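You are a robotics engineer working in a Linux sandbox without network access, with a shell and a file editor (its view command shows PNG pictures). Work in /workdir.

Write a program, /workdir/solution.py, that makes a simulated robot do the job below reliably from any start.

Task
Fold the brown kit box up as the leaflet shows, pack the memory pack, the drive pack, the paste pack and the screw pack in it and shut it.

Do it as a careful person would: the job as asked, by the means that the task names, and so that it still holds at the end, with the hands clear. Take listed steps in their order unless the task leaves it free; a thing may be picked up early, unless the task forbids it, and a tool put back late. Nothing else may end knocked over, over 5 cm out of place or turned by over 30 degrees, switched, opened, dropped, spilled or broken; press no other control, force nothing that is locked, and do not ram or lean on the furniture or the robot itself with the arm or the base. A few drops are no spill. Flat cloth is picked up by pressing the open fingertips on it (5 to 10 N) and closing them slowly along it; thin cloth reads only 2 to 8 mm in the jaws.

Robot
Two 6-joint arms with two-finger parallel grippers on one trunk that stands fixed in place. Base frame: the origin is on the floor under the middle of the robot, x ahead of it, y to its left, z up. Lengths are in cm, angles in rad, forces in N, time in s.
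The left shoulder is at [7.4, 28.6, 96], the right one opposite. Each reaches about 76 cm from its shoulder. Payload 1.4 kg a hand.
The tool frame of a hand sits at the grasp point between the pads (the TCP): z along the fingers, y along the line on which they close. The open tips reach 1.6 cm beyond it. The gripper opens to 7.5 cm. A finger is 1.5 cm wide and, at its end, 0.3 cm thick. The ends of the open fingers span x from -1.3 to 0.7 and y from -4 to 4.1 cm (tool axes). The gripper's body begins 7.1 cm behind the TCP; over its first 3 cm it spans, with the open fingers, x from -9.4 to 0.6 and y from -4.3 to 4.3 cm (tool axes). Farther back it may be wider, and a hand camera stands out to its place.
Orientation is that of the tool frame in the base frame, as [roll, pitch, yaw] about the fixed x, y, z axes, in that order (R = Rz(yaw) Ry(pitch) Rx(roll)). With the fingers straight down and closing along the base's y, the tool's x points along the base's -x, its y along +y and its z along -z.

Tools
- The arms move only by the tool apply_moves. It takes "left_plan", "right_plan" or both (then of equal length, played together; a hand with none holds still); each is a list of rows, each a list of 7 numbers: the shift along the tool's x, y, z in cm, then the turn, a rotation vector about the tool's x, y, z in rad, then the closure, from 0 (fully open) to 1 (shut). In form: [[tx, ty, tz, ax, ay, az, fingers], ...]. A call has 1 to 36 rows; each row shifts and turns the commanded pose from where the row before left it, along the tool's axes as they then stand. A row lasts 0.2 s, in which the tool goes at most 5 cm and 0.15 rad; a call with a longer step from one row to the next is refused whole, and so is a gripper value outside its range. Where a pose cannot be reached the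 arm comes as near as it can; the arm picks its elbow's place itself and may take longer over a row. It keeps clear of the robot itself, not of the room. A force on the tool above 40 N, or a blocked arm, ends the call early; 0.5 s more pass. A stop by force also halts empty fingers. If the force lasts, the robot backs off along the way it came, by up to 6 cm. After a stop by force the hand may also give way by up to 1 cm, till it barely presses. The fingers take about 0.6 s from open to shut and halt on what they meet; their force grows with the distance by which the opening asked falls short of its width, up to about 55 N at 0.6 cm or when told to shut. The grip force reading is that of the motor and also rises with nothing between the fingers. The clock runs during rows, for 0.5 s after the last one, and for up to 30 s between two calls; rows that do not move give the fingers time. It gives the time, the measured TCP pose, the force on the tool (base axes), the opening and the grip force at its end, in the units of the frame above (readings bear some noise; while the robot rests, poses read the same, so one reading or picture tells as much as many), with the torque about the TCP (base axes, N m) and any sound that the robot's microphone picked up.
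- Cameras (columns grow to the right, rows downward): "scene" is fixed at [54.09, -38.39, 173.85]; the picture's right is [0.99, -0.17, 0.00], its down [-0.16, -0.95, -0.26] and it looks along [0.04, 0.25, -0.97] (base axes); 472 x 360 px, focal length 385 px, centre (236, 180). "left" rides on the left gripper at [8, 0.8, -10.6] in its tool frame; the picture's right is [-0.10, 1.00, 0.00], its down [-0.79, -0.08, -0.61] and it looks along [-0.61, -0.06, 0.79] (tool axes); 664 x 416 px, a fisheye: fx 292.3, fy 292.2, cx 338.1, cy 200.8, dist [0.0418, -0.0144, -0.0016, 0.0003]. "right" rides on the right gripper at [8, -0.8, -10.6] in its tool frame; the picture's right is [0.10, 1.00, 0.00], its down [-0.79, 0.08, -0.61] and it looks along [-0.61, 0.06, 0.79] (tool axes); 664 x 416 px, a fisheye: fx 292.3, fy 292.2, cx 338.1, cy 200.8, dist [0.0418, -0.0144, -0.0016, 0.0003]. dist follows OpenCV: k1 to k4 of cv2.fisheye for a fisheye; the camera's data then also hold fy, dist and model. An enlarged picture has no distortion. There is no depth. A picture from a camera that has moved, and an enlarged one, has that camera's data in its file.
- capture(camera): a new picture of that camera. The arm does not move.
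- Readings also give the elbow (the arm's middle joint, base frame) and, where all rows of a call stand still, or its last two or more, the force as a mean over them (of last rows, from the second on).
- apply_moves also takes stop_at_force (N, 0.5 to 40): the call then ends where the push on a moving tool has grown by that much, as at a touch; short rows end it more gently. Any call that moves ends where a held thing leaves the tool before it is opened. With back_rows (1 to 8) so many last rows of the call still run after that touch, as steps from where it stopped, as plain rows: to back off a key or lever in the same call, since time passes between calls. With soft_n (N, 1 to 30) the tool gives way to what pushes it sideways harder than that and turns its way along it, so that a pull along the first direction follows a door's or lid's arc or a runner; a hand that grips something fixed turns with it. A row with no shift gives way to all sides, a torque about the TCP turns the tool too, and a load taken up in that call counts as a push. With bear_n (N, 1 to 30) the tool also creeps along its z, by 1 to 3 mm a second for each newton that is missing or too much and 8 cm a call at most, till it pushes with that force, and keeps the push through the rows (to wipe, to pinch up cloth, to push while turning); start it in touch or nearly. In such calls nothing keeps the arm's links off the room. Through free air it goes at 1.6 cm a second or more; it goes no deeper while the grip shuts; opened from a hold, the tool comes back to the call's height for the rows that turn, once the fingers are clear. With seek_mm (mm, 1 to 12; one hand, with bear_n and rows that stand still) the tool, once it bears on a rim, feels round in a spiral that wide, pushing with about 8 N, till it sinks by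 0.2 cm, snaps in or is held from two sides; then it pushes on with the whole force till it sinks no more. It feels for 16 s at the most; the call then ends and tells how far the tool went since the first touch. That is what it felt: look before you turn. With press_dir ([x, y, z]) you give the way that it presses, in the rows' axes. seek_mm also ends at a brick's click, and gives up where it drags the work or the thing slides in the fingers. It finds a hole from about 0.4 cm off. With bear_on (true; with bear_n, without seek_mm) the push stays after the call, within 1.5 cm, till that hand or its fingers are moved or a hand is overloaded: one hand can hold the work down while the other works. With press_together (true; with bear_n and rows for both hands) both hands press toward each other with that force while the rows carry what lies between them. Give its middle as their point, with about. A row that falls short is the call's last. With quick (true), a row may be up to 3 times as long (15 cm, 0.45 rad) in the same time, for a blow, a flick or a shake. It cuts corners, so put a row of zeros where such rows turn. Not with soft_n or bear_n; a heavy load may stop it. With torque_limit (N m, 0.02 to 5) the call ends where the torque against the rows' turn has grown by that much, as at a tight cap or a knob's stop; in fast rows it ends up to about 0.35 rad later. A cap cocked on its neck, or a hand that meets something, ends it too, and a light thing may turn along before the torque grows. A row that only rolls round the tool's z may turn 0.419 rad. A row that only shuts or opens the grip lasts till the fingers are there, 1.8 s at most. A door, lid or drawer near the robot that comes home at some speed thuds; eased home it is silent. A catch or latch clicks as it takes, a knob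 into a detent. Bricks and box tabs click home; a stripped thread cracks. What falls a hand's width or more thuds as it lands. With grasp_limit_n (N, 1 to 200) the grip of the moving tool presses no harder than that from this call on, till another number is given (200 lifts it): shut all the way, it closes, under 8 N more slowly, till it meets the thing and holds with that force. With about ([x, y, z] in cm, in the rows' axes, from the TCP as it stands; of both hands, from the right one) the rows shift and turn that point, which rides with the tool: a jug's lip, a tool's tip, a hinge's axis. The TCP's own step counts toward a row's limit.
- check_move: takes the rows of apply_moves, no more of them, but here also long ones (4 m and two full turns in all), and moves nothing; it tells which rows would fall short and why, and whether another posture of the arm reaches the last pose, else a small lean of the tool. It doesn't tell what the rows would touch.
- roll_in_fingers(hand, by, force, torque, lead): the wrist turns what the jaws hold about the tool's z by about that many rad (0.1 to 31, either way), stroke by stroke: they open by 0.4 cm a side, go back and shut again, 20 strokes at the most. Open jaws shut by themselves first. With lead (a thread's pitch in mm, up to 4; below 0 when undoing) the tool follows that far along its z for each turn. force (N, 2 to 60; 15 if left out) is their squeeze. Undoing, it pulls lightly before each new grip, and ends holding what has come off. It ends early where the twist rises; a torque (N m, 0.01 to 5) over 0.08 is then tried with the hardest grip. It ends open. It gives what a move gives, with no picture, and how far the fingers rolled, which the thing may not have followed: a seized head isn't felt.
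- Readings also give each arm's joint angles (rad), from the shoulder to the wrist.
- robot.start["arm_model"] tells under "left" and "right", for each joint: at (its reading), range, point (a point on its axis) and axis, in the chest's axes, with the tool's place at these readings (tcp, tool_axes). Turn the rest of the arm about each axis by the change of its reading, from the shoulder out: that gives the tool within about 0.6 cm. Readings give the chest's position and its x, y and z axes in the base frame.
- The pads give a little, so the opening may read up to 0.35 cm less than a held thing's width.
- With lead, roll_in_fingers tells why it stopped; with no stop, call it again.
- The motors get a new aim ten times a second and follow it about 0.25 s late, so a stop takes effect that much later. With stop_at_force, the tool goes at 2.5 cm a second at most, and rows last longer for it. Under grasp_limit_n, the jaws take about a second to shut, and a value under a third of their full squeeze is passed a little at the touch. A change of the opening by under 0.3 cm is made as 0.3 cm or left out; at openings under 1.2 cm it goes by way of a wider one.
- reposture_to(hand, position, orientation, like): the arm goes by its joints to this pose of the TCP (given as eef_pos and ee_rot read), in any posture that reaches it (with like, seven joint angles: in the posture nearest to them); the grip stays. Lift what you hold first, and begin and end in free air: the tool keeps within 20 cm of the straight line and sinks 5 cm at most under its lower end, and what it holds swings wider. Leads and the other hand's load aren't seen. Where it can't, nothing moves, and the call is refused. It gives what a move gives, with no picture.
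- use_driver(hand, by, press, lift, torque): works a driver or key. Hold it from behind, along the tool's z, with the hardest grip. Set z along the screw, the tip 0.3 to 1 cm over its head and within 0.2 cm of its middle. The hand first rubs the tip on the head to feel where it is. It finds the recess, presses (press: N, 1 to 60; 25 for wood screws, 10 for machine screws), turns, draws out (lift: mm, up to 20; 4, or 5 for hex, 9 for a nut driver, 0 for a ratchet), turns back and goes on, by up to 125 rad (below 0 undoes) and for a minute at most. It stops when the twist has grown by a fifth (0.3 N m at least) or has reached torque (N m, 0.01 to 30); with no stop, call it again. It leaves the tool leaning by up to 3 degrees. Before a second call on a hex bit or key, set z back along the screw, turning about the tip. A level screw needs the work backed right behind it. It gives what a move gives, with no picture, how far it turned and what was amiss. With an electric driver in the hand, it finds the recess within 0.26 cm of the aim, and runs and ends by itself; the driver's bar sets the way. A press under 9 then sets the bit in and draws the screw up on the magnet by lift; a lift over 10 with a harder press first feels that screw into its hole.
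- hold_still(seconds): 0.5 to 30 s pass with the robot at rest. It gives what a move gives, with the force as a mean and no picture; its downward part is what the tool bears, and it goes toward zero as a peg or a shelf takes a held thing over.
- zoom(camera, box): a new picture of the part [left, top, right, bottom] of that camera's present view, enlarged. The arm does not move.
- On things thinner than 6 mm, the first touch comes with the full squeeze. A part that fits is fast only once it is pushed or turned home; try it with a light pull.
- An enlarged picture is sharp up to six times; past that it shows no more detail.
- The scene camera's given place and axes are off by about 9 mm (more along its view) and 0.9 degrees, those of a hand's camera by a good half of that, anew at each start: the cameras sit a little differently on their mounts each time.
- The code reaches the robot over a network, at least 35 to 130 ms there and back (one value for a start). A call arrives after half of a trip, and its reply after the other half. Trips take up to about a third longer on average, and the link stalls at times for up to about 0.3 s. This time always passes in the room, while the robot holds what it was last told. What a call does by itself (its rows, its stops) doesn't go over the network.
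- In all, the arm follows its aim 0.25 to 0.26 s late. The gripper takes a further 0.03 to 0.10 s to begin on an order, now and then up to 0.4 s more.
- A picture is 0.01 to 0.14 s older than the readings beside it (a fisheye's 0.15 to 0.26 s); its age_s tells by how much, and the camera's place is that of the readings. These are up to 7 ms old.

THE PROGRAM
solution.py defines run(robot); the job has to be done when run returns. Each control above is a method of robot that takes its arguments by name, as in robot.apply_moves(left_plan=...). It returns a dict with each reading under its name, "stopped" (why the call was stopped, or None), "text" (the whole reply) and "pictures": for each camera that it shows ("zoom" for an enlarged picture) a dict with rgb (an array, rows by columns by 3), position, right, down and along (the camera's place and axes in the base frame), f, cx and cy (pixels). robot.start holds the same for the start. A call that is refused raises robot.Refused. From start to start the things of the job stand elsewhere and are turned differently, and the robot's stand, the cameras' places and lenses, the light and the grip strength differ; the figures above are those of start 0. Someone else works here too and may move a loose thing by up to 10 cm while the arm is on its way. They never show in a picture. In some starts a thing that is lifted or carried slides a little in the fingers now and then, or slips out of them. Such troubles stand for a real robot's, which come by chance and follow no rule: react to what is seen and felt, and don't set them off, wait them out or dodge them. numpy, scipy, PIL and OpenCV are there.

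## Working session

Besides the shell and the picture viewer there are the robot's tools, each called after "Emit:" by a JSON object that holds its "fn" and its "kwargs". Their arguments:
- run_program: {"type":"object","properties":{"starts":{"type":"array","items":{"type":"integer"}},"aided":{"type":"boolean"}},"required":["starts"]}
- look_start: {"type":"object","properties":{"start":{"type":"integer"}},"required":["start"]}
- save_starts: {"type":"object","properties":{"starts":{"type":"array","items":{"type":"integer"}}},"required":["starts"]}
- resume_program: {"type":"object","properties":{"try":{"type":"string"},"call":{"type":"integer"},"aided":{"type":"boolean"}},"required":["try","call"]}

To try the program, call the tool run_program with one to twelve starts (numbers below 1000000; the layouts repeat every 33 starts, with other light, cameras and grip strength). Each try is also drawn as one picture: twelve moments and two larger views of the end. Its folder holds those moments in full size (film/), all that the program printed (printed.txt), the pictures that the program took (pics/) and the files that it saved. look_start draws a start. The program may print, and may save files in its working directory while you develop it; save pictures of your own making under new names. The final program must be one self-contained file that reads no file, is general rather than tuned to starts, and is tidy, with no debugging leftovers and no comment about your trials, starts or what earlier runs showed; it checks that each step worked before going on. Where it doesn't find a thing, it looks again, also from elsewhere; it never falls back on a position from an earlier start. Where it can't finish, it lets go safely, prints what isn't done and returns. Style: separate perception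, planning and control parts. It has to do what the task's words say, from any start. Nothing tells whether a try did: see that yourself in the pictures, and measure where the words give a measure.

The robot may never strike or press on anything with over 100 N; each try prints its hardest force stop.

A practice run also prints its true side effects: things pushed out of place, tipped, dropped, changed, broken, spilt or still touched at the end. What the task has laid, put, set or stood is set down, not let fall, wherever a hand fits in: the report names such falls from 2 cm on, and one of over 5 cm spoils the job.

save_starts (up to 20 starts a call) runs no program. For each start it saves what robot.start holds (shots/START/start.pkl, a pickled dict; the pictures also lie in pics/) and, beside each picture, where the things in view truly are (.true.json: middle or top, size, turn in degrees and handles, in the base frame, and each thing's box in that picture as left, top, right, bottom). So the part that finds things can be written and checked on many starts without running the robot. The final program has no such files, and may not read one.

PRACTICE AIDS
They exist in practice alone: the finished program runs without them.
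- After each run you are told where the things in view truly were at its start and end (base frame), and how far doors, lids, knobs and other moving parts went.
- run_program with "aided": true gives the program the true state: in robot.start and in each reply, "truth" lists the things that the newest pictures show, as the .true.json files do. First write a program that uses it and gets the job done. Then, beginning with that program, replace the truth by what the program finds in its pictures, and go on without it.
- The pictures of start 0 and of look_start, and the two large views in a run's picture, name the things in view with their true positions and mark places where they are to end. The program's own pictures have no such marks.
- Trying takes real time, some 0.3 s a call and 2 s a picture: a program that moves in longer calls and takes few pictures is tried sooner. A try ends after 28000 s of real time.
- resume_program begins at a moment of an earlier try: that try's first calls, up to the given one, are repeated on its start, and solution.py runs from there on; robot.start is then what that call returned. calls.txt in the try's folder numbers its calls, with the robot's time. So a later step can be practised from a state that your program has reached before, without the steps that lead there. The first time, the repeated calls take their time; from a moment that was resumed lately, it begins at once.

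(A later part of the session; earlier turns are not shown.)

```bash
cd /workdir; cat src/30_perception*
```

```text
# ======================================================================== perception: pictures

def opened(mask, size):
    return cv2.morphologyEx(mask.astype(np.uint8), cv2.MORPH_OPEN, np.ones((size, size), np.uint8))


class View:
    """A picture, the kinds of surface in it, and where its camera stood."""

    def __init__(self, picture, arm=None):
        self.lens, self.arm = picture, arm
        axes = np.column_stack([picture[name] for name in ("right", "down", "along")])
        self.pose = pose(picture["position"], turn(turn_vec(axes)))
        if arm:
            self.q, self.mount = arm.rest, inv(forward(arm.side, arm.q)) @ self.pose
            self.pose = self.placed(arm.errors)
        logs = np.log(cv2.GaussianBlur(picture["rgb"].astype(np.float32), (0, 0), 0.7) + 6)
        self.warm, self.tint, bright = (logs @ np.float32(mix) for mix in ([1, 0, -1], [-1, 2, -1], [1 / 3] * 3))
        plain = (np.abs(self.tint - 0.15) < 0.3) & (bright > 3)
        blue = self.warm[plain & (self.warm < -0.25)]
        self.table_warm = np.median(blue) if len(blue) > 500 else -0.58
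        warm = self.warm - np.clip(0.6 * (self.table_warm + 0.58), -0.1, 0.1)
        self.table, self.card = plain & (warm < -0.2), plain & (warm > 0.29)
        self.known = 1 - cv2.dilate(opened(~(self.table | self.card), 6), np.ones((5, 5), np.uint8))
        self.brown = np.clip(warm / 0.4, -1, 1)
        dx, dy = (cv2.Sobel(bright, -1, *order) / 8 for order in ((1, 0), (0, 1)))
        self.contrast = cv2.GaussianBlur(np.dstack([dx * dx, 2 * dx * dy, dy * dy]), (0, 0), 1.3)

    def placed(self, errors):
        """The hand camera's pose, given its arm's errors."""
        return self.arm.pose_at(self.q, errors) @ self.mount @ pose(errors[9:12], turn(errors[12:15]))

    @property
    def eye(self):
        return self.pose[:3, 3]

    def project(self, points):
        d, lens = (points - self.eye) @ self.pose[:3, :3], self.lens
        across = np.maximum(norm(d[..., :2]), 1e-9)
        angle = np.arctan2(across, d[..., 2])
        spread = angle * np.polyval([*lens["dist"][::-1], 1], angle ** 2) if "dist" in lens else np.tan(np.minimum(angle, 1.5))
        return d[..., :2] * (spread / across)[..., None] * [lens["f"], lens.get("fy", lens["f"])] + [lens["cx"] - 0.5, lens["cy"] - 0.5]

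    @staticmethod
    def read(layer, pixels):
        """A layer's values at a table of pixels; zero outside the picture."""
        if not pixels.size:
            return np.zeros(pixels.shape[:-1] + layer.shape[2:])
        return cv2.remap(layer.astype(np.float32, copy=False), pixels.astype(np.float32), None, cv2.INTER_LINEAR)

    def at(self, layer, points):
        return self.read(layer, self.project(points))


# ======================================================================== perception: the box

def blank_raster():
    """Which panel, counted from one, covers each square millimetre of the flat blank."""
    raster = np.zeros((600, 600), np.uint8)
    for number, name in enumerate(NAMES, 1):
        cv2.fillPoly(raster, [np.int32((PANELS[name].outline[:, ::-1] + 30) * 160 - 8)], number, shift=4)
    return raster


def panel_at(flat):
    cell = np.clip((flat[..., :2] + 30) * 10, 0, 599).astype(int)
    return RASTER[cell[..., 0], cell[..., 1]].astype(int) - 1


def blank_edges():
    """Points along the panels' outlines, with the way out of the panel, its number, and whether the card is cut there."""
    rows = []
    for number, name in enumerate(NAMES):
        outline = PANELS[name].outline
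        for a, b in zip(outline, np.roll(outline, -1, 0)):
            out = unit(b - a)[::-1] * [1, -1]
            out *= -1 if inside(outline, (a + b) / 2 + 0.02 * out) else 1
            count = int(norm(b - a) / 0.7)
            rows += [[*(a + (b - a) * (k + 0.5) / count), 0, *out, 0, number] for k in range(count)]
    rows = np.array(rows)
    points, outs, numbers = rows[:, :3], rows[:, 3:6], rows[:, 6].astype(int)
    parents = np.array([NAMES.index(PANELS[name].parent or name) for name in NAMES])
    beyond = panel_at(points + 0.25 * outs)
    return points, outs, numbers, (beyond < 0) | ((parents[beyond] != numbers) & (parents[numbers] != beyond))


RASTER = blank_raster()
EDGE_POINTS, EDGE_OUTS, EDGE_PANELS, EDGE_CUT = blank_edges()
Edges = namedtuple("Edges", "panel flat point pixel normal rim")
Edges.__doc__ = "Points of the card's edges that a view should show; rim tells which have the table behind them."
Sighting = namedtuple("Sighting", "box angles")


def panel_poses(sighting):
    return sighting.box @ np.array(list(frames(sighting.angles).values()))


def card_depth(poses, eye, points):
    """How far beyond each point the sight line through it first meets card."""
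    back = inv(poses)
    start, ends = spot(back, eye)[:, None], apply(back, points)
    share = start[..., 2] / np.where(ends[..., 2] == start[..., 2], 1e-9, start[..., 2] - ends[..., 2])
    met = (share > 0) & (panel_at(start + share[..., None] * (ends - start)) == np.arange(len(poses))[:, None])
    return np.where(met, share - 1, np.inf).min(0) * norm(points - eye)


def visible_edges(view, poses):
    T = poses[EDGE_PANELS]
    middle, out, face = spot(T, EDGE_POINTS), rotate(T, EDGE_OUTS), T[:, :3, 2]
    sight = unit(view.eye - middle)
    along, cut_seen = np.cross(face, out), (out * sight).sum(1)
    aside = unit(np.cross(along, sight))
    aside *= np.sign((aside * out).sum(1))[:, None]
    behind = card_depth(poses, view.eye, middle + 0.4 * aside)
    rim = np.isinf(behind)
    keep = (card_depth(poses, view.eye, middle - 0.1 * aside) > -0.5) & (rim | EDGE_CUT & (behind > 0.7))
    keep &= norm(np.cross(along, sight)) > 0.4
    flat = EDGE_POINTS + np.outer(CARD / 2 * np.sign((face * aside).sum(1)) * (rim | (cut_seen < 0.1)), UP)
    point = spot(T[keep], flat[keep])
    pixel = view.project(point)
    normal = unit(view.project(point + 0.1 * along[keep]) - pixel)[:, ::-1] * [1, -1]
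    normal *= np.sign((normal * (view.project(point + 0.1 * aside[keep]) - pixel)).sum(1))[:, None]
    return Edges(EDGE_PANELS[keep], flat[keep], point, pixel, normal, rim[keep])


def edge_response(view, edges, reach):
    """How much the picture looks like each edge at each pixel across it, and where it can tell."""
    pixels = edges.pixel[:, None] + np.arange(-reach - 3, reach + 4)[:, None] * edges.normal[:, None]
    brown, (x, y) = view.read(view.brown, pixels), edges.normal.T
    contrast = np.sqrt(np.abs(view.read(view.contrast, pixels[:, 3:-3]) @ np.c_[x * x, x * y, y * y][..., None]))[..., 0]
    step = (brown[:, 1:-5] + brown[:, 2:-4] - brown[:, 4:-2] - brown[:, 5:-1]) / 3.4
    line = 1.3 * contrast / (contrast + 0.04) - 0.15 + np.minimum(brown[:, 6:], 0)
    known = view.read(view.known, pixels[:, 3:-3]) > 0.9
    return np.where(edges.rim[:, None], step, line) + np.minimum(brown[:, :-6], 0), known


def panel_scores(views, sighting):
    """For each panel, how well its edges lie on those in the pictures, and how many of their points show."""
    poses, totals = panel_poses(sighting), np.zeros((2, len(NAMES)))
    for view in views:
        edges = visible_edges(view, poses)
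        response, known = edge_response(view, edges, 2)
        for total, weights in zip(totals, (known[:, 2] * (response.max(1) - 0.4), known[:, 2])):
            total += np.bincount(edges.panel, weights, len(NAMES))
    return totals


def agreement(views, sighting):
    score, count = panel_scores(views, sighting).sum(1)
    return score / (count + 20)


def pivot(view):
    return spot(view.arm.pose_at(view.q), [0, 0, TIP]) if view.arm else view.eye


FIXED = 1e-6


def loose_folds(angles):
    """The creases whose angles have to be measured: not those that are locked, nor the back wall's while it is fresh."""
    locked = TUCKED if angles["top"] == TUCKED["top"] else ()
    return [name for name in HINGES if name not in locked and (name != "back" or angles[name])]


def fit(views, guess, reaches, box_spread, angle_spread, view_spread):
    """Draws the model's edges onto those in the pictures, searching ever fewer pixels across them.

    The box's pose, its loose folds and each camera's pose may stray by their spreads. Gives the fitted
    sighting, and for each view its camera's shift and turn with how firmly these are fixed.
    """
    loose = loose_folds(guess.angles)
    spread = np.r_[box_spread * np.array([1, 1, 0.05]), [angle_spread if name in loose else FIXED for name in HINGES],
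                   np.tile(np.repeat(view_spread, 3), len(views))]
    own, x, moved = 3 + len(HINGES), np.zeros(len(spread)), [copy.copy(view) for view in views]
    pivots = [pivot(view) for view in views]

    def sighting(x):
        return Sighting(guess.box @ pose([x[0], x[1], 0], rz(x[2])),
                        {name: guess.angles[name] + change * (name in loose) for name, change in zip(HINGES, x[3:own])})

    for reach in reaches:
        poses, rows, misses, weights = panel_poses(sighting(x)), [], [], []
        slopes = np.array([(panel_poses(sighting(x + step)) - poses) / 1e-4 if free else 0 * poses
                           for step, free in zip(1e-4 * np.eye(len(x))[:own], spread > 1e-5)])
        for n, view in enumerate(moved):
            twist = x[own + 6 * n:own + 6 * n + 6]
            view.pose = pose(pivots[n] + twist[:3], turn(twist[3:])) @ pose(-pivots[n]) @ views[n].pose
            edges = visible_edges(view, poses)
            response, known = edge_response(view, edges, reach + 1)
            best = 1 + np.where(known, response - 0.15 * np.linspace(-1, 1, 2 * reach + 3) ** 2, -1)[:, 1:-1].argmax(1)
            before, peak, after = (response[np.arange(len(best)), best + k] for k in (-1, 0, 1))
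            misses.append(best - reach - 1 + np.clip((after - before) / np.maximum(4 * peak - 2 * before - 2 * after, 1e-3), -0.5, 0.5))
            weights.append(known[np.arange(len(best)), best] * np.clip(3 * (peak - 0.35), 0, 1) * np.where(edges.rim, 1, 0.6))
            pull = np.stack([((view.project(edges.point + d) - edges.pixel) * edges.normal).sum(1) for d in np.eye(3) / 100], 1) * 100
            row = np.zeros((len(pull), len(x)))
            row[:, :own] = (spot(slopes[:, edges.panel], edges.flat) * pull).sum(-1).T
            row[:, own + 6 * n:own + 6 * n + 6] = -np.c_[pull, np.cross(edges.point - pivots[n], pull)]
            rows.append(row)
        rows, misses, weights, step = np.vstack(rows) * spread, np.concatenate(misses), np.concatenate(weights) / 4, 0 * x
        for scale in np.geomspace(max(reach, 3), 1 + reach / 8, 5):
            weighted = rows.T * weights / (1 + ((misses - rows @ step) / scale) ** 2) ** 2
            firmness = weighted @ rows
            step = np.linalg.solve(firmness + np.eye(len(x)), weighted @ misses - x / spread)
        x = x + step * spread
    firmness = firmness / np.outer(spread, spread)
    return sighting(x), [(view.pose, firmness[k:k + 6, k:k + 6]) for view, k in zip(moved, range(own, len(x), 6))]


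CELL = 0.5
GRID = np.stack(np.meshgrid(np.arange(0, 100, CELL), np.arange(-70, 80, CELL), [TABLE], indexing="ij"), -1)[:, :, 0]


def on_table(eye, points):
    return eye + (points - eye) * ((eye[2] - TABLE) / (eye[2] - points[..., 2]))[..., None]


def locate(views, guess, yaws, within):
    """The pose at which the card's outline, folded as guessed, best covers the brown in the pictures."""
    plans = [view.at((view.card * 1.0 - view.table - 0.3 * (1 - view.known)), GRID[::2, ::2]) for view in views]
    plans, corner = [np.pad(plan, 30) for plan in plans], GRID[0, 0]
    far = norm(GRID[::2, ::2] - guess.box[:3, 3]) > within
    best = (-np.inf, None)
    for yaw in yaws:
        poses, cover = panel_poses(guess._replace(box=guess.box @ pose(R=rz(yaw)))), 0
        for view, plan in zip(views, plans):
            shape = np.zeros((61, 61), np.float32)
            for T, name in zip(poses, NAMES):
                outline = on_table(view.eye, apply(T, np.pad(PANELS[name].outline, ((0, 0), (0, 1))))) - guess.box[:3, 3]
                cv2.fillPoly(shape, [np.int32((outline[:, 1::-1] + 30) * 16)], 1, shift=4)
            cover = cover + cv2.matchTemplate(plan, shape, cv2.TM_CCORR)
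        cell = np.unravel_index(np.where(far, -np.inf, cover).argmax(), cover.shape)
        if cover[cell] > best[0]:
            best = (cover[cell], pose(corner + [*cell, 0], guess.box[:3, :3] @ rz(yaw)))
    return guess._replace(box=best[1])


def scan(views, sighting, name):
    """The sighting with this crease at the angle that suits the pictures best."""
    angles = np.arange(0.1, 112, 1.5) if name in ("back", "lid", "front") else np.arange(-32 * (name in EARS), 112, 4) + 0.1
    options = [sighting._replace(angles={**sighting.angles, name: a}) for a in (sighting.angles[name], *angles)]
    scores = np.array([panel_scores(views, option)[0].sum() for option in options])
    scores[0] += 2
    return options[scores.argmax()]


CALIBRATED = (0.1, 0.004)


def refine(views, guess):
    """Fits the box from a guess, and seeks the angle of each panel that does not show where it should."""
    found = fit(views, guess, (22, 14, 8, 5), 2, 2, CALIBRATED)[0]
    for name in loose_folds(guess.angles):
        score, count = panel_scores(views, found)[:, [NAMES.index(member) for member in family(name)]]
        if score[0] < 0.2 * count[0] + 1 and score.sum() < 0.3 * count.sum() + 1:
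            found = fit(views, scan(views, found, name), (5,), 0.5, 2, CALIBRATED)[0]
    return fit(views, found, (6, 4, 3), 0.5, 3, CALIBRATED)[0]


def track(views, guesses):
    """The sighting that suits the pictures best, and how well; a box that is far from its guessed place is sought."""
    def best(options):
        return max(((agreement(views, found), found) for found in options), key=lambda option: option[0])

    rough = best(fit(views, guess, (22, 14, 8, 5), 2, 5, CALIBRATED)[0] for guess in guesses)
    if rough[0] < 0.22:
        sought = [locate(views, locate(views, guess, rad(np.arange(-60, 61, 6)), 20), rad(np.arange(-6, 7, 2)), 5)
                  for guess in guesses]
        rough = best([rough[1]] + [fit(views, guess, (22, 14, 8, 5), 2, 5, CALIBRATED)[0] for guess in sought])
    return best([refine(views, rough[1])])


# ======================================================================== perception: the arms' errors

ERROR_SPREAD = np.r_[0.012, 0.018, 0.012, [0.04] * 3, 1.2, 0.5, 0.4, [0.4] * 3, [0.007] * 3]


def resect(view, box, spread):
    """Where the camera stood as seen from the flat blank, with a matrix that weighs a shift and turn from there."""
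    guess = Sighting(box, FLAT)
    own = copy.copy(view)
    if spread[0] > 0.5:
        own.pose = box @ inv(locate([view], guess, rad(np.arange(-9, 10, 3)), 8).box) @ view.pose
    (camera, firmness), = fit([own], guess, (24, 16, 10, 6, 4, 3), FIXED, FIXED, spread)[1]
    own.pose = camera
    if agreement([own], guess) < 0.25:
        return None
    doubt = np.linalg.inv(firmness + 1e-3 * np.eye(6)) + np.diag(np.repeat([0.07, 0.003], 3) ** 2)
    return inv(box) @ camera, np.linalg.cholesky(np.linalg.inv(doubt)).T


def adjust(fixes, arms, box):
    """Sets the arms' errors so that the cameras stand where they were found from the blank; gives the blank's pose."""
    def unpack(x):
        return box @ pose([x[0], x[1], 0], rz(x[2])), dict(zip(SIDES, x[3:].reshape(2, -1) * ERROR_SPREAD))

    def misses(x):
        blank, errors = unpack(x)
        rows = [x[:3] / 5, x[3:]]
        for view, camera, weights in fixes:
            D = view.placed(errors[view.arm.side]) @ inv(blank @ camera)
            rows.append(weights @ np.r_[spot(D, tips[view]) - tips[view], turn_vec(D[:3, :3])])
        return np.concatenate(rows)

    tips = {view: pivot(view) for view, _, _ in fixes}
    start = np.concatenate([np.zeros(3)] + [arms[side].errors / ERROR_SPREAD for side in SIDES])
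    blank, errors = unpack(least_squares(misses, start, loss="soft_l1", f_scale=2, max_nfev=12).x)
    for side in SIDES:
        arms[side].errors = errors[side]
    for view, _, _ in fixes:
        view.pose = view.placed(view.arm.errors)
    return blank


# ======================================================================== perception: the packs and the table

def pack_colour(view, name):
    """How much each pixel has the pack's colour, from 0 to 1."""
    def above(layer, least, span=0.4):
        return np.clip((layer - least) / span, 0, 1)

    warm, tint = view.warm, view.tint
    if name == "drive":
        return (0.35 * above(-warm, 0.05, 0.3) + 0.65 * above(-warm, 0.08 - view.table_warm, 0.3)) * above(-tint, -0.7, 0.3)
    if name == "memory":
        return above(-tint, 0.1) * above(warm, 0.1)
    return above(tint, 0.3) * (above(warm, 0.35) if name == "screw" else above(-warm, -0.75))


def block_outline(size):
    """Points round the top of a block, and the level way out from each."""
    points, outs = [], []
    for axis, sign in itertools.product((0, 1), (1, -1)):
        along = np.linspace(-1, 1, int(size[1 - axis] / 0.8) + 2) * (size[1 - axis] / 2 - 0.4)
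        points.append(np.eye(3)[axis] * sign * size[axis] / 2 + np.outer(along, np.eye(3)[1 - axis]) + size[2] / 2 * UP)
        outs.append(np.tile(np.eye(3)[axis] * sign, (len(along), 1)))
    return np.vstack(points), np.vstack(outs)


def outline_match(view, colour, size, poses, band):
    """How well the colour ends, within this band, at the outline of a block at each pose, and how sharp its top's edges are."""
    top, outs = block_outline(size)
    top, outs = apply(poses, top), outs @ np.swapaxes(poses[:, :3, :3], 1, 2)
    foot = top - (((view.eye - top) * outs).sum(-1) > 0)[..., None] * size[2] * poses[:, None, :3, 2]
    ends = [sum(view.at(colour, edge - off * outs) - view.at(colour, edge + off * outs) for off in (0.3 * band, band)) / 2
            for edge in (top, foot)]
    contrast = np.sqrt(view.at(view.contrast, top) @ [1, 0, 1])
    return np.maximum(*ends).mean(1), (contrast / (contrast + 0.05) + 0.3 * ends[1]).mean(1)


def colour_patches(view, colour, size, around, within):
    """Middles of the patches of the colour that might be the pack or a part of it."""
    axis = np.arange(-within - 5, within + 5, 0.25)
    plane = np.stack(np.meshgrid(axis, axis, [0], indexing="ij"), -1)[:, :, 0] + around
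    _, _, stats, middles = cv2.connectedComponentsWithStats(opened(view.at(colour, plane) > 0.55, 3))
    share = stats[:, cv2.CC_STAT_AREA] / 16 / (size[0] * size[1])
    return [plane[0, 0] + [*middle[::-1] / 4, 0] for middle in middles[(share > 0.3) & (share < 3)]]


def find_pack(views, name, guess, within):
    """The pack's pose near the guess, or None. Near and steep views count the more; a far place must match the better."""
    size, colours = PACKS[name], [pack_colour(view, name) for view in views]

    def search(T, shifts, turns, band):
        steps = np.array(list(itertools.product(shifts, shifts, rad(turns))))
        poses = T @ pose(steps * [1, 1, 0], rz(steps[:, 2]))
        matches, sharp = np.swapaxes([outline_match(view, colour, size, poses, band) for view, colour in zip(views, colours)], 0, 1)
        sights = np.array([view.eye - T[:3, 3] for view in views])
        weights = matches.max(1).clip(0.01) ** 2 * sights[:, 2] / norm(sights) ** 2
        best = (weights @ (matches + (band < 0.6) * sharp)).argmax()
        return matches[:, best].max(), poses[best]

    if not views:
        return None
    middles, found = [guess[:3, 3]], []
    for view, colour in zip(views, colours):
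        for middle in colour_patches(view, colour, size, guess[:3, 3], within):
            if norm(middle - guess[:3, 3]) < within + 2 and norm(middle - middles).min() > 1.2:
                middles.append(middle)
    for middle, turned in [(middles[0], 20)] + [(middle, 90) for middle in middles]:
        T = search(pose(middle, guess[:3, :3]), np.linspace(-1.8, 1.8, 7), np.arange(-turned, turned + 1, 10), 0.9)[1]
        match, T = search(T, np.linspace(-0.9, 0.9, 11), np.arange(-9, 10, 3), 0.5)
        T = search(T, np.linspace(-0.21, 0.21, 7), np.arange(-3, 4), 0.3)[1]
        far, angle = gap(T, guess)
        if far < within:
            found.append((match - min(0.2, 0.06 * far + 0.2 * angle), T))
    match, T = max(found, key=lambda option: option[0], default=(0, None))
    return T if match > 0.22 else None


def tray_under(packs):
    """The tray's pose from the packs that lie on it in a row."""
    ranks = [list(PACKS).index(name) - 1.5 for name in packs]
    along, middle = np.polyfit(ranks, [T[:2, 3] for T in packs.values()], 1)
    return pose([*middle, TABLE], rz(np.arctan2(along[1], along[0]) - np.pi / 2))


def find_tray(views, guess):
    """The pose near the guess at which the tray's outline best parts tray from table, or None."""
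    step, reach = 0.25, 33
    axis = np.arange(-reach, reach + step, step)
    plane = apply(guess, np.stack(np.meshgrid(axis, axis, [TRAY[2] / 2], indexing="ij"), -1)[:, :, 0])
    plans = [view.at(1.0 - 2 * (view.table | view.card), plane) for view in views]
    plan = sum(plans) / np.maximum(sum(np.abs(plans)), 1)
    near, best = np.abs(axis) <= 18.5, (0.55, None)
    for yaw in rad(np.arange(-45, 45.1, 1.5)):
        flat = np.stack(np.meshgrid(axis[near], axis[near], indexing="ij"), -1) @ rz(yaw)[:2, :2]
        depth = (TRAY[:2] / 2 - np.abs(flat)).min(-1)
        shape = np.sign(depth) * (np.abs(depth) < 1.5)
        match = cv2.matchTemplate(np.float32(plan), np.float32(shape / np.abs(shape).sum()), cv2.TM_CCORR)
        cell = np.array(np.unravel_index(match.argmax(), match.shape))
        if match.max() > best[0]:
            best = (match.max(), guess @ pose([*(cell - (len(match) - 1) / 2) * step, 0], rz(yaw)))
    return best[1]


def convex_cells(cells):
    mask = np.zeros(GRID.shape[:2], np.uint8)
    return cv2.fillConvexPoly(mask, cv2.convexHull(np.int32(cells[:, ::-1])), 1) > 0


def map_table(views, box, tray):
    """Which cells of the grid the table covers, which of them are bare, and points on what stands about.

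    What lies beyond the table as seen from the robot counts as standing there, up to where a camera saw past it.
    """
    def seen_bare(points):
        bare = np.zeros(points.shape[:-1], bool)
        for view in views:
            ground = on_table(view.eye, points)
            steep = (points[..., 2] < view.eye[2] - 3) & (unit(view.eye - ground)[..., 2] > 0.4)
            bare |= steep & (view.at(opened(view.table, 3), ground) > 0.9)
        return bare

    blank = ndimage.binary_dilation(panel_at(apply(inv(box), GRID)) >= 0, iterations=2)
    on_tray = block_distance(np.abs(apply(inv(tray), GRID)[..., :2]) - TRAY[:2] / 2) < 1.5
    bare = ndimage.binary_opening(seen_bare(GRID) | blank, iterations=2)
    parts = ndimage.label(bare)[0]
    bare = parts == np.bincount(parts[blank & bare]).argmax()
    cells, robot = np.argwhere(bare | on_tray), -GRID[0, 0, :2] / CELL
    table = convex_cells(np.argwhere(bare))
    beyond = convex_cells(np.vstack([cells, robot + 4 * (cells - robot)])) & (GRID[..., 0] > BODY_FRONT)
    taken = ndimage.binary_opening(beyond & ~bare & ~on_tray, iterations=3)
    points = GRID[::4, ::4, None] + np.outer(np.arange(1, 30, 2), UP)
    solid = taken[::4, ::4, None] & (np.cumsum(seen_bare(points.reshape(-1, 15, 3)), 1) == 0).reshape(points.shape[:-1])
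    return table, taken, points[solid & ~ndimage.binary_erosion(solid, border_value=1)]
```

```bash
cd /workdir; cat src/40_planning* src/42_viewing*
```

```text
# ======================================================================== planning: room for the arms

Way = namedtuple("Way", "pose width force at", defaults=(OPEN, np.zeros(3), np.array([0, 0, TIP])))
Way.__doc__ = "A stop on a hand's way: pose, opening, the force to exert and its point in the tool frame."


def stacked(ways):
    """One Way of arrays from a list of stops, which become its last index."""
    return Way(*(np.stack(part, np.ndim(ways[0].width)) for part in zip(*ways)))


def picked(ways, index):
    return Way(*(part[index] for part in ways))


def placed(T, way):
    return way._replace(pose=T @ way.pose, force=rotate(T, way.force))


def shifted(way, shift):
    return way._replace(pose=pose(shift) @ way.pose)


def unloaded(way):
    return way._replace(force=0 * way.force)


def touch(R, at, place, width, force=(0, 0, 0)):
    """The stop at which the tool's point `at` lies on `place`."""
    T = pose(np.asarray(place, float) - rotate(R, at), R)
    zero = np.zeros(T.shape[:-2] + (3,))
    return Way(T, zero[..., 0] + width, zero + force, zero + at)


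def pointing(pitch=90, bearing=0, roll=0):
    """Fingers `pitch` degrees below the level toward `bearing`; at roll 0 the camera is underneath."""
    return rz(rad(bearing)) @ ry(rad(pitch)) @ TOOL_AXES @ rz(rad(roll))


def joint_slack(q):
    return np.minimum(np.minimum(q - Q_LOW, Q_HIGH - q).min(-1), 2.95 - q[..., 2])


def body_slack(side, q, width):
    corners = apply(forward(side, q), on_hand(HAND_CORNERS, width))
    return np.where(np.abs(corners[..., 1]) < 47, corners[..., 0], 99).min(-1) - BODY_FRONT


def slack(arm, way):
    """Least margin, about in rad, of the joints to their ends and of the hand to the robot's body."""
    q, stretch = arm.solve(way.pose)
    told = q + lead(arm.side, q, way)
    return np.min([0.15 * stretch - 0.09, joint_slack(q), joint_slack(told), 0.4 * (told[..., 2] - FORE_BEND - 0.18),
                   0.08 + 0.1 * body_slack(arm.side, q, way.width), 0.08 + 0.1 * body_slack(arm.side, told, way.width),
                   0.08 + 4 * (0.25 - np.abs(told - q).max(-1))], 0)


def balls(arm, q, width):
    """Centres of the balls that cover the whole arm."""
    points, _, T = arm_chain(arm.side, q + arm.errors[:6])
    return np.concatenate([apply(T, on_hand(HAND_BALLS, width)), LINK_SHARES @ points], -2) + arm.errors[6:9]


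def stop_balls(arm, way):
    """The balls where the arm stands at these stops and where it is told to go."""
    q = arm.joints_for(way.pose)
    return np.stack([balls(arm, q, way.width), balls(arm, q + lead(arm.side, q, way), way.width)], -3)


def apart(a, b, chosen=slice(None)):
    """The least distance of each posture of one arm from all the postures of the other."""
    guard = GUARD[chosen][:, chosen]
    a, b = a[..., chosen, :].astype(np.float32), b[..., chosen, :].astype(np.float32).reshape(-1, 3)
    squares = (a * a).sum(-1)[..., None] + (b * b).sum(-1) - 2 * (a.reshape(-1, 3) @ b.T).reshape(*a.shape[:-1], len(b))
    return (np.sqrt(np.maximum(squares, 0)) - np.tile(guard, len(b) // len(guard))).min((-1, -2))


def distance_from(mask):
    return CELL * (ndimage.distance_transform_edt(~mask) - ndimage.distance_transform_edt(mask))


def on_grid(layer, points):
    cells = (points[..., :2] - GRID[0, 0, :2]) / CELL
    return ndimage.map_coordinates(layer, np.moveaxis(cells, -1, 0), order=1, mode="nearest")


class Room:
    """Where the box is, how it is or may be folded, and what else the hands have to keep clear of."""

    def __init__(self):
        self.box, self.angles, self.maybe = None, dict(FLAT), []
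        self.table = self.taken = self.tray = self.free = self.inland = None
        self.packs, self.packed = {}, {}
        self.things = self.fixed = np.zeros((0, 3))

    def pack_pose(self, name):
        return self.box @ self.packed[name] if name in self.packed else self.packs[name]

    def on_tray(self):
        return [name for name, T in self.packs.items() if (np.abs(spot(inv(self.tray), T[:3, 3])[:2]) < TRAY[:2] / 2).all()]

    def take_stock(self, skip=()):
        """Gathers everything but the box and what is in it."""
        blocks = [(T, block_points(PACKS[name], 1.4)) for name, T in self.packs.items() if name not in skip]
        blocks += [(self.tray, TRAY_RIM)] * ("tray" not in skip)
        self.things, covered = np.vstack([self.fixed] + [apply(T, points) for T, points in blocks]), self.taken
        for T, points in blocks:
            covered = covered | (np.abs(apply(inv(T), GRID)[..., :2]) < points[:, :2].max(0)).all(-1)
        self.free, self.inland = distance_from(covered), distance_from(~self.table)

    def footing(self, boxes):
        """How far the box at each pose keeps from other things, and its floor from the table's edge."""
        return np.minimum(on_grid(self.free, apply(boxes, card_points(self.angles)[::3])).min(-1),
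                          on_grid(self.inland, apply(boxes, PANEL_POINTS["floor"][::4])).min(-1) - 0.5)

    def card(self):
        if self.box is None:
            return np.zeros((0, 3))
        return apply(self.box, np.vstack([standing(angles) for angles in [self.angles, *self.maybe]]))

    def margin(self, arm, q, width):
        """How far the arm keeps from the table and from things that are no part of the job."""
        T = arm.pose_at(q)
        least = apply(T, on_hand(HAND_CORNERS, width))[..., 2].min(-1) - TABLE + 0.5
        centres = balls(arm, q, width)
        low, high = centres.reshape(-1, 3).min(0) - 7, centres.reshape(-1, 3).max(0) + 7
        near = self.things[((self.things > low) & (self.things < high)).all(1)]
        if len(near):
            squares = (centres * centres).sum(-1)[..., None] + (near * near).sum(-1) - 2 * centres @ near.T
            least = np.minimum(least, (np.sqrt(np.maximum(squares.min(-1), 0)) - BALL_RADII).min(-1))
        return least


def card_margin(way, card):
    return hand_clearance(way.pose, way.width, card).min(-1, initial=9)


def park_way(side, width=OPEN):
    return touch(pointing(80, -20 * MIRROR[side]), [0, 0, TIP], [30, -38 * MIRROR[side], TABLE + 19], width)


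def find_route(arm, other, room, start, goal, width):
    """Joint angles through which the arm gets from start to goal without touching anything, or None."""
    card, load = room.card(), arm.load
    around = load is not None and cKDTree(np.vstack([card, room.things]))
    rival = np.vstack([balls(other, other.q, other.width)[None], stop_balls(other, other.goal)])
    ends = arm.pose_at(np.array([start, goal]))
    wanted = np.array([0.15, 1.0, 2.5, 1.5, 1.5, 2.0, 1.5])

    def margins(q):
        T = arm.pose_at(q)
        tips = apply(T, [[0, -width / 2, TIP], [0, width / 2, TIP]])[..., 2].min(-1) - TABLE
        near = card_margin(Way(T, width), card)
        if load is not None:
            tips = np.minimum(tips, apply(T, load)[..., 2].min(-1) - TABLE)
            near = np.minimum(near, around.query(apply(T, load))[0].min(-1))
        return T, np.stack([joint_slack(q) + 0.1, body_slack(arm.side, q, width), tips, near,
                            room.margin(arm, q, width), apart(balls(arm, q, width), rival),
                            10 * (q[:, 2] - FORE_BEND - 0.25)], -1)

    at_ends = margins(np.array([start, goal]))[1]
    if at_ends[1, 5] < -0.5:
        return None

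    def free(*stops):
        q = np.vstack([np.linspace(a, b, int(np.abs(b - a) @ [50, 50, 40, 25, 20, 10] / 2.5) + 3)
                       for a, b in zip(stops, stops[1:])])
        for part in np.array_split(q, len(q) // 24 + 1):
            T, have = margins(part)
            far, angle = gap(T[:, None], ends)
            need = np.minimum(wanted, (at_ends + wanted * ((far + 8 * angle) / 12 - 0.15)[..., None]).min(1))
            if (have < need).any():
                return False
        return True

    def exits(q, T):
        found = [[q]]
        for shift in (4 * UP, -5 * T[:3, 2], 9 * UP, -11 * T[:3, 2], 6 * UP - 6 * T[:3, 2]):
            out, stretch = arm.solve(pose(np.outer([0.5, 1], shift)) @ T)
            if stretch.min() > 0 and free(q, *out):
                found.append([q, *out])
        return found

    if free(start, goal):
        return [goal]
    outs, ins = exits(start, ends[0]), exits(goal, ends[1])
    for out, into in sorted(itertools.product(outs, ins), key=lambda pair: len(pair[0]) + len(pair[1])):
        if free(out[-1], into[-1]):
            return out[1:] + into[::-1]
    return grow_route(arm.side, outs, ins, free)


def grow_route(side, outs, ins, free):
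    """Grows two trees of free joint moves until they meet, then cuts the corners."""
    random = np.random.default_rng(0)
    trees, weights = [outs, ins], np.array([5, 5, 4, 2.5, 2, 1])
    for count in range(500):
        R = pointing(random.uniform(35, 100), random.uniform(-60, 60), random.uniform(-100, 100))
        place = [random.uniform(24, 55), MIRROR[side] * random.uniform(-50, 15), TABLE + random.uniform(8, 32)]
        target, stretch = inverse(side, pose(place, R))
        if stretch < 0 or joint_slack(target) < 0.05:
            continue
        here, there = trees[count % 2], trees[1 - count % 2]
        branch = min(here, key=lambda b: norm((b[-1] - target) * weights))
        step = branch[-1] + (target - branch[-1]) * min(1, 2.5 / norm((branch[-1] - target) * weights))
        if not free(branch[-1], step):
            continue
        here.append(branch + [step])
        for meet in sorted(there, key=lambda b: norm((b[-1] - step) * weights))[:2]:
            if free(step, meet[-1]):
                path = (here[-1] + meet[::-1])[::-1 if count % 2 else 1]
                for i in range(len(path) - 2, 0, -1):
                    if free(path[i - 1], path[i + 1]):
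                        del path[i]
                return path[1:]
    return None


# ======================================================================== planning: where to look from

CAMERA = np.array([8, 0, -10.6])
Viewpoints = namedtuple("Viewpoints", "ways q share")


def in_sight(tools, points):
    """Whether the hand's camera sees each point past the open fingers."""
    x, y, z = np.moveaxis(unit(apply(inv(tools), points) - CAMERA), -1, 0)
    down = np.arctan2(-x, z)
    beside = np.abs(y) * CAMERA[0] / np.maximum(-x, 1e-6)
    hidden = (down > rad(31)) & (beside > 2.4) & (beside < 6.5) | (down > rad(54)) & (beside < 8)
    return ~hidden & (down > rad(1)) & (down < rad(68)) & (np.abs(y) < 0.8)


def viewpoints(arm, room, points, heights, clear=3.0):
    """Stops from which the arm's camera looks at these points, with the share of them that it sees."""
    turned, centre = pointing(*TURNS[TURNS[:, 0] > 50].T), (points.min(0) + points.max(0)) / 2
    sights = unit([[-0.4, aside, 1] for aside in (0, -0.45, 0.45)])
    R, sight, height = (np.array(part) for part in zip(*itertools.product(turned, sights, heights)))
    ray = rotate(R, sight)
    eyes = centre + ray * ((TABLE + height - centre[2]) / np.minimum(ray[:, 2], -0.1))[:, None]
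    ways = touch(R, CAMERA, eyes, OPEN)
    keep = (ray[:, 2] < -0.6) & reachable(arm.side, ways.pose)
    ways = picked(ways, keep)
    lowest = apply(ways.pose, on_hand(HAND_CORNERS, OPEN))[..., 2].min(1)
    ways = picked(ways, (slack(arm, ways) > 0.12) & (lowest > points[:, 2].max() + clear + 2))
    q = arm.joints_for(ways.pose)
    share = in_sight(ways.pose, points[::len(points) // 80 + 1]).mean(1)
    keep = thinned(np.argsort(-share), 260)
    keep = keep[[room.margin(arm, q[k:k + 1], OPEN)[0] > clear for k in keep]]
    return Viewpoints(picked(ways, keep), q[keep], share[keep])


def varied_viewpoints(arm, room, count):
    """Stops for looking at the flat blank in postures that differ as much as may be."""
    found = viewpoints(arm, room, apply(room.box, card_points(room.angles)), (22, 31), 5.0)
    good = np.flatnonzero(found.share > 0.45)
    postures, chosen = found.q[good] * [1.5, 1, 1, 1.3, 1.5, 0.7], []
    for _ in range(min(count, len(good))):
        others = postures[chosen] if chosen else postures.mean(0)[None]
        chosen.append((norm(postures[:, None] - others).min(1) * found.share[good] ** 0.5).argmax())
    return [picked(found.ways, good[k]) for k in sorted(chosen, key=lambda k: postures[k, 5])]


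def paired_viewpoints(rig, room, points, variant=0):
    """Stops from which both hands see the points at once; each variant gives others."""
    found, cost = {}, {}
    for side in SIDES:
        found[side] = own = viewpoints(rig[side], room, points, (30 + 3 * (variant % 2), 36))
        aside = MIRROR[side] * (own.ways.pose[:, 1, 3] - points[:, 1].mean())
        cost[side] = (4 * (1 - own.share) + 0.03 * norm(spot(own.ways.pose, CAMERA) - points.mean(0))
                      + 0.15 * np.abs(own.q - rig[side].q).max(1) + 0.05 * np.maximum(0, aside + 6)
                      + bool(variant) * np.random.default_rng(variant).random(len(own.q)))
    best = {side: thinned(np.argsort(cost[side]), 40) for side in SIDES}
    if not all(len(best[side]) for side in SIDES):
        return {side: picked(found[side].ways, best[side][0]) for side in SIDES if len(best[side])}
    left, right = (balls(rig[side], found[side].q[best[side]], OPEN) for side in SIDES)
    between = np.array([apart(right, one) for one in left])
    total = cost["left"][best["left"], None] + cost["right"][best["right"]] + np.maximum(0, 5 - between) * np.where(between < 2, 9, 0.1)
    pair = np.unravel_index(total.argmin(), total.shape)
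    return {side: picked(found[side].ways, best[side][k]) for side, k in zip(SIDES, pair)}
```

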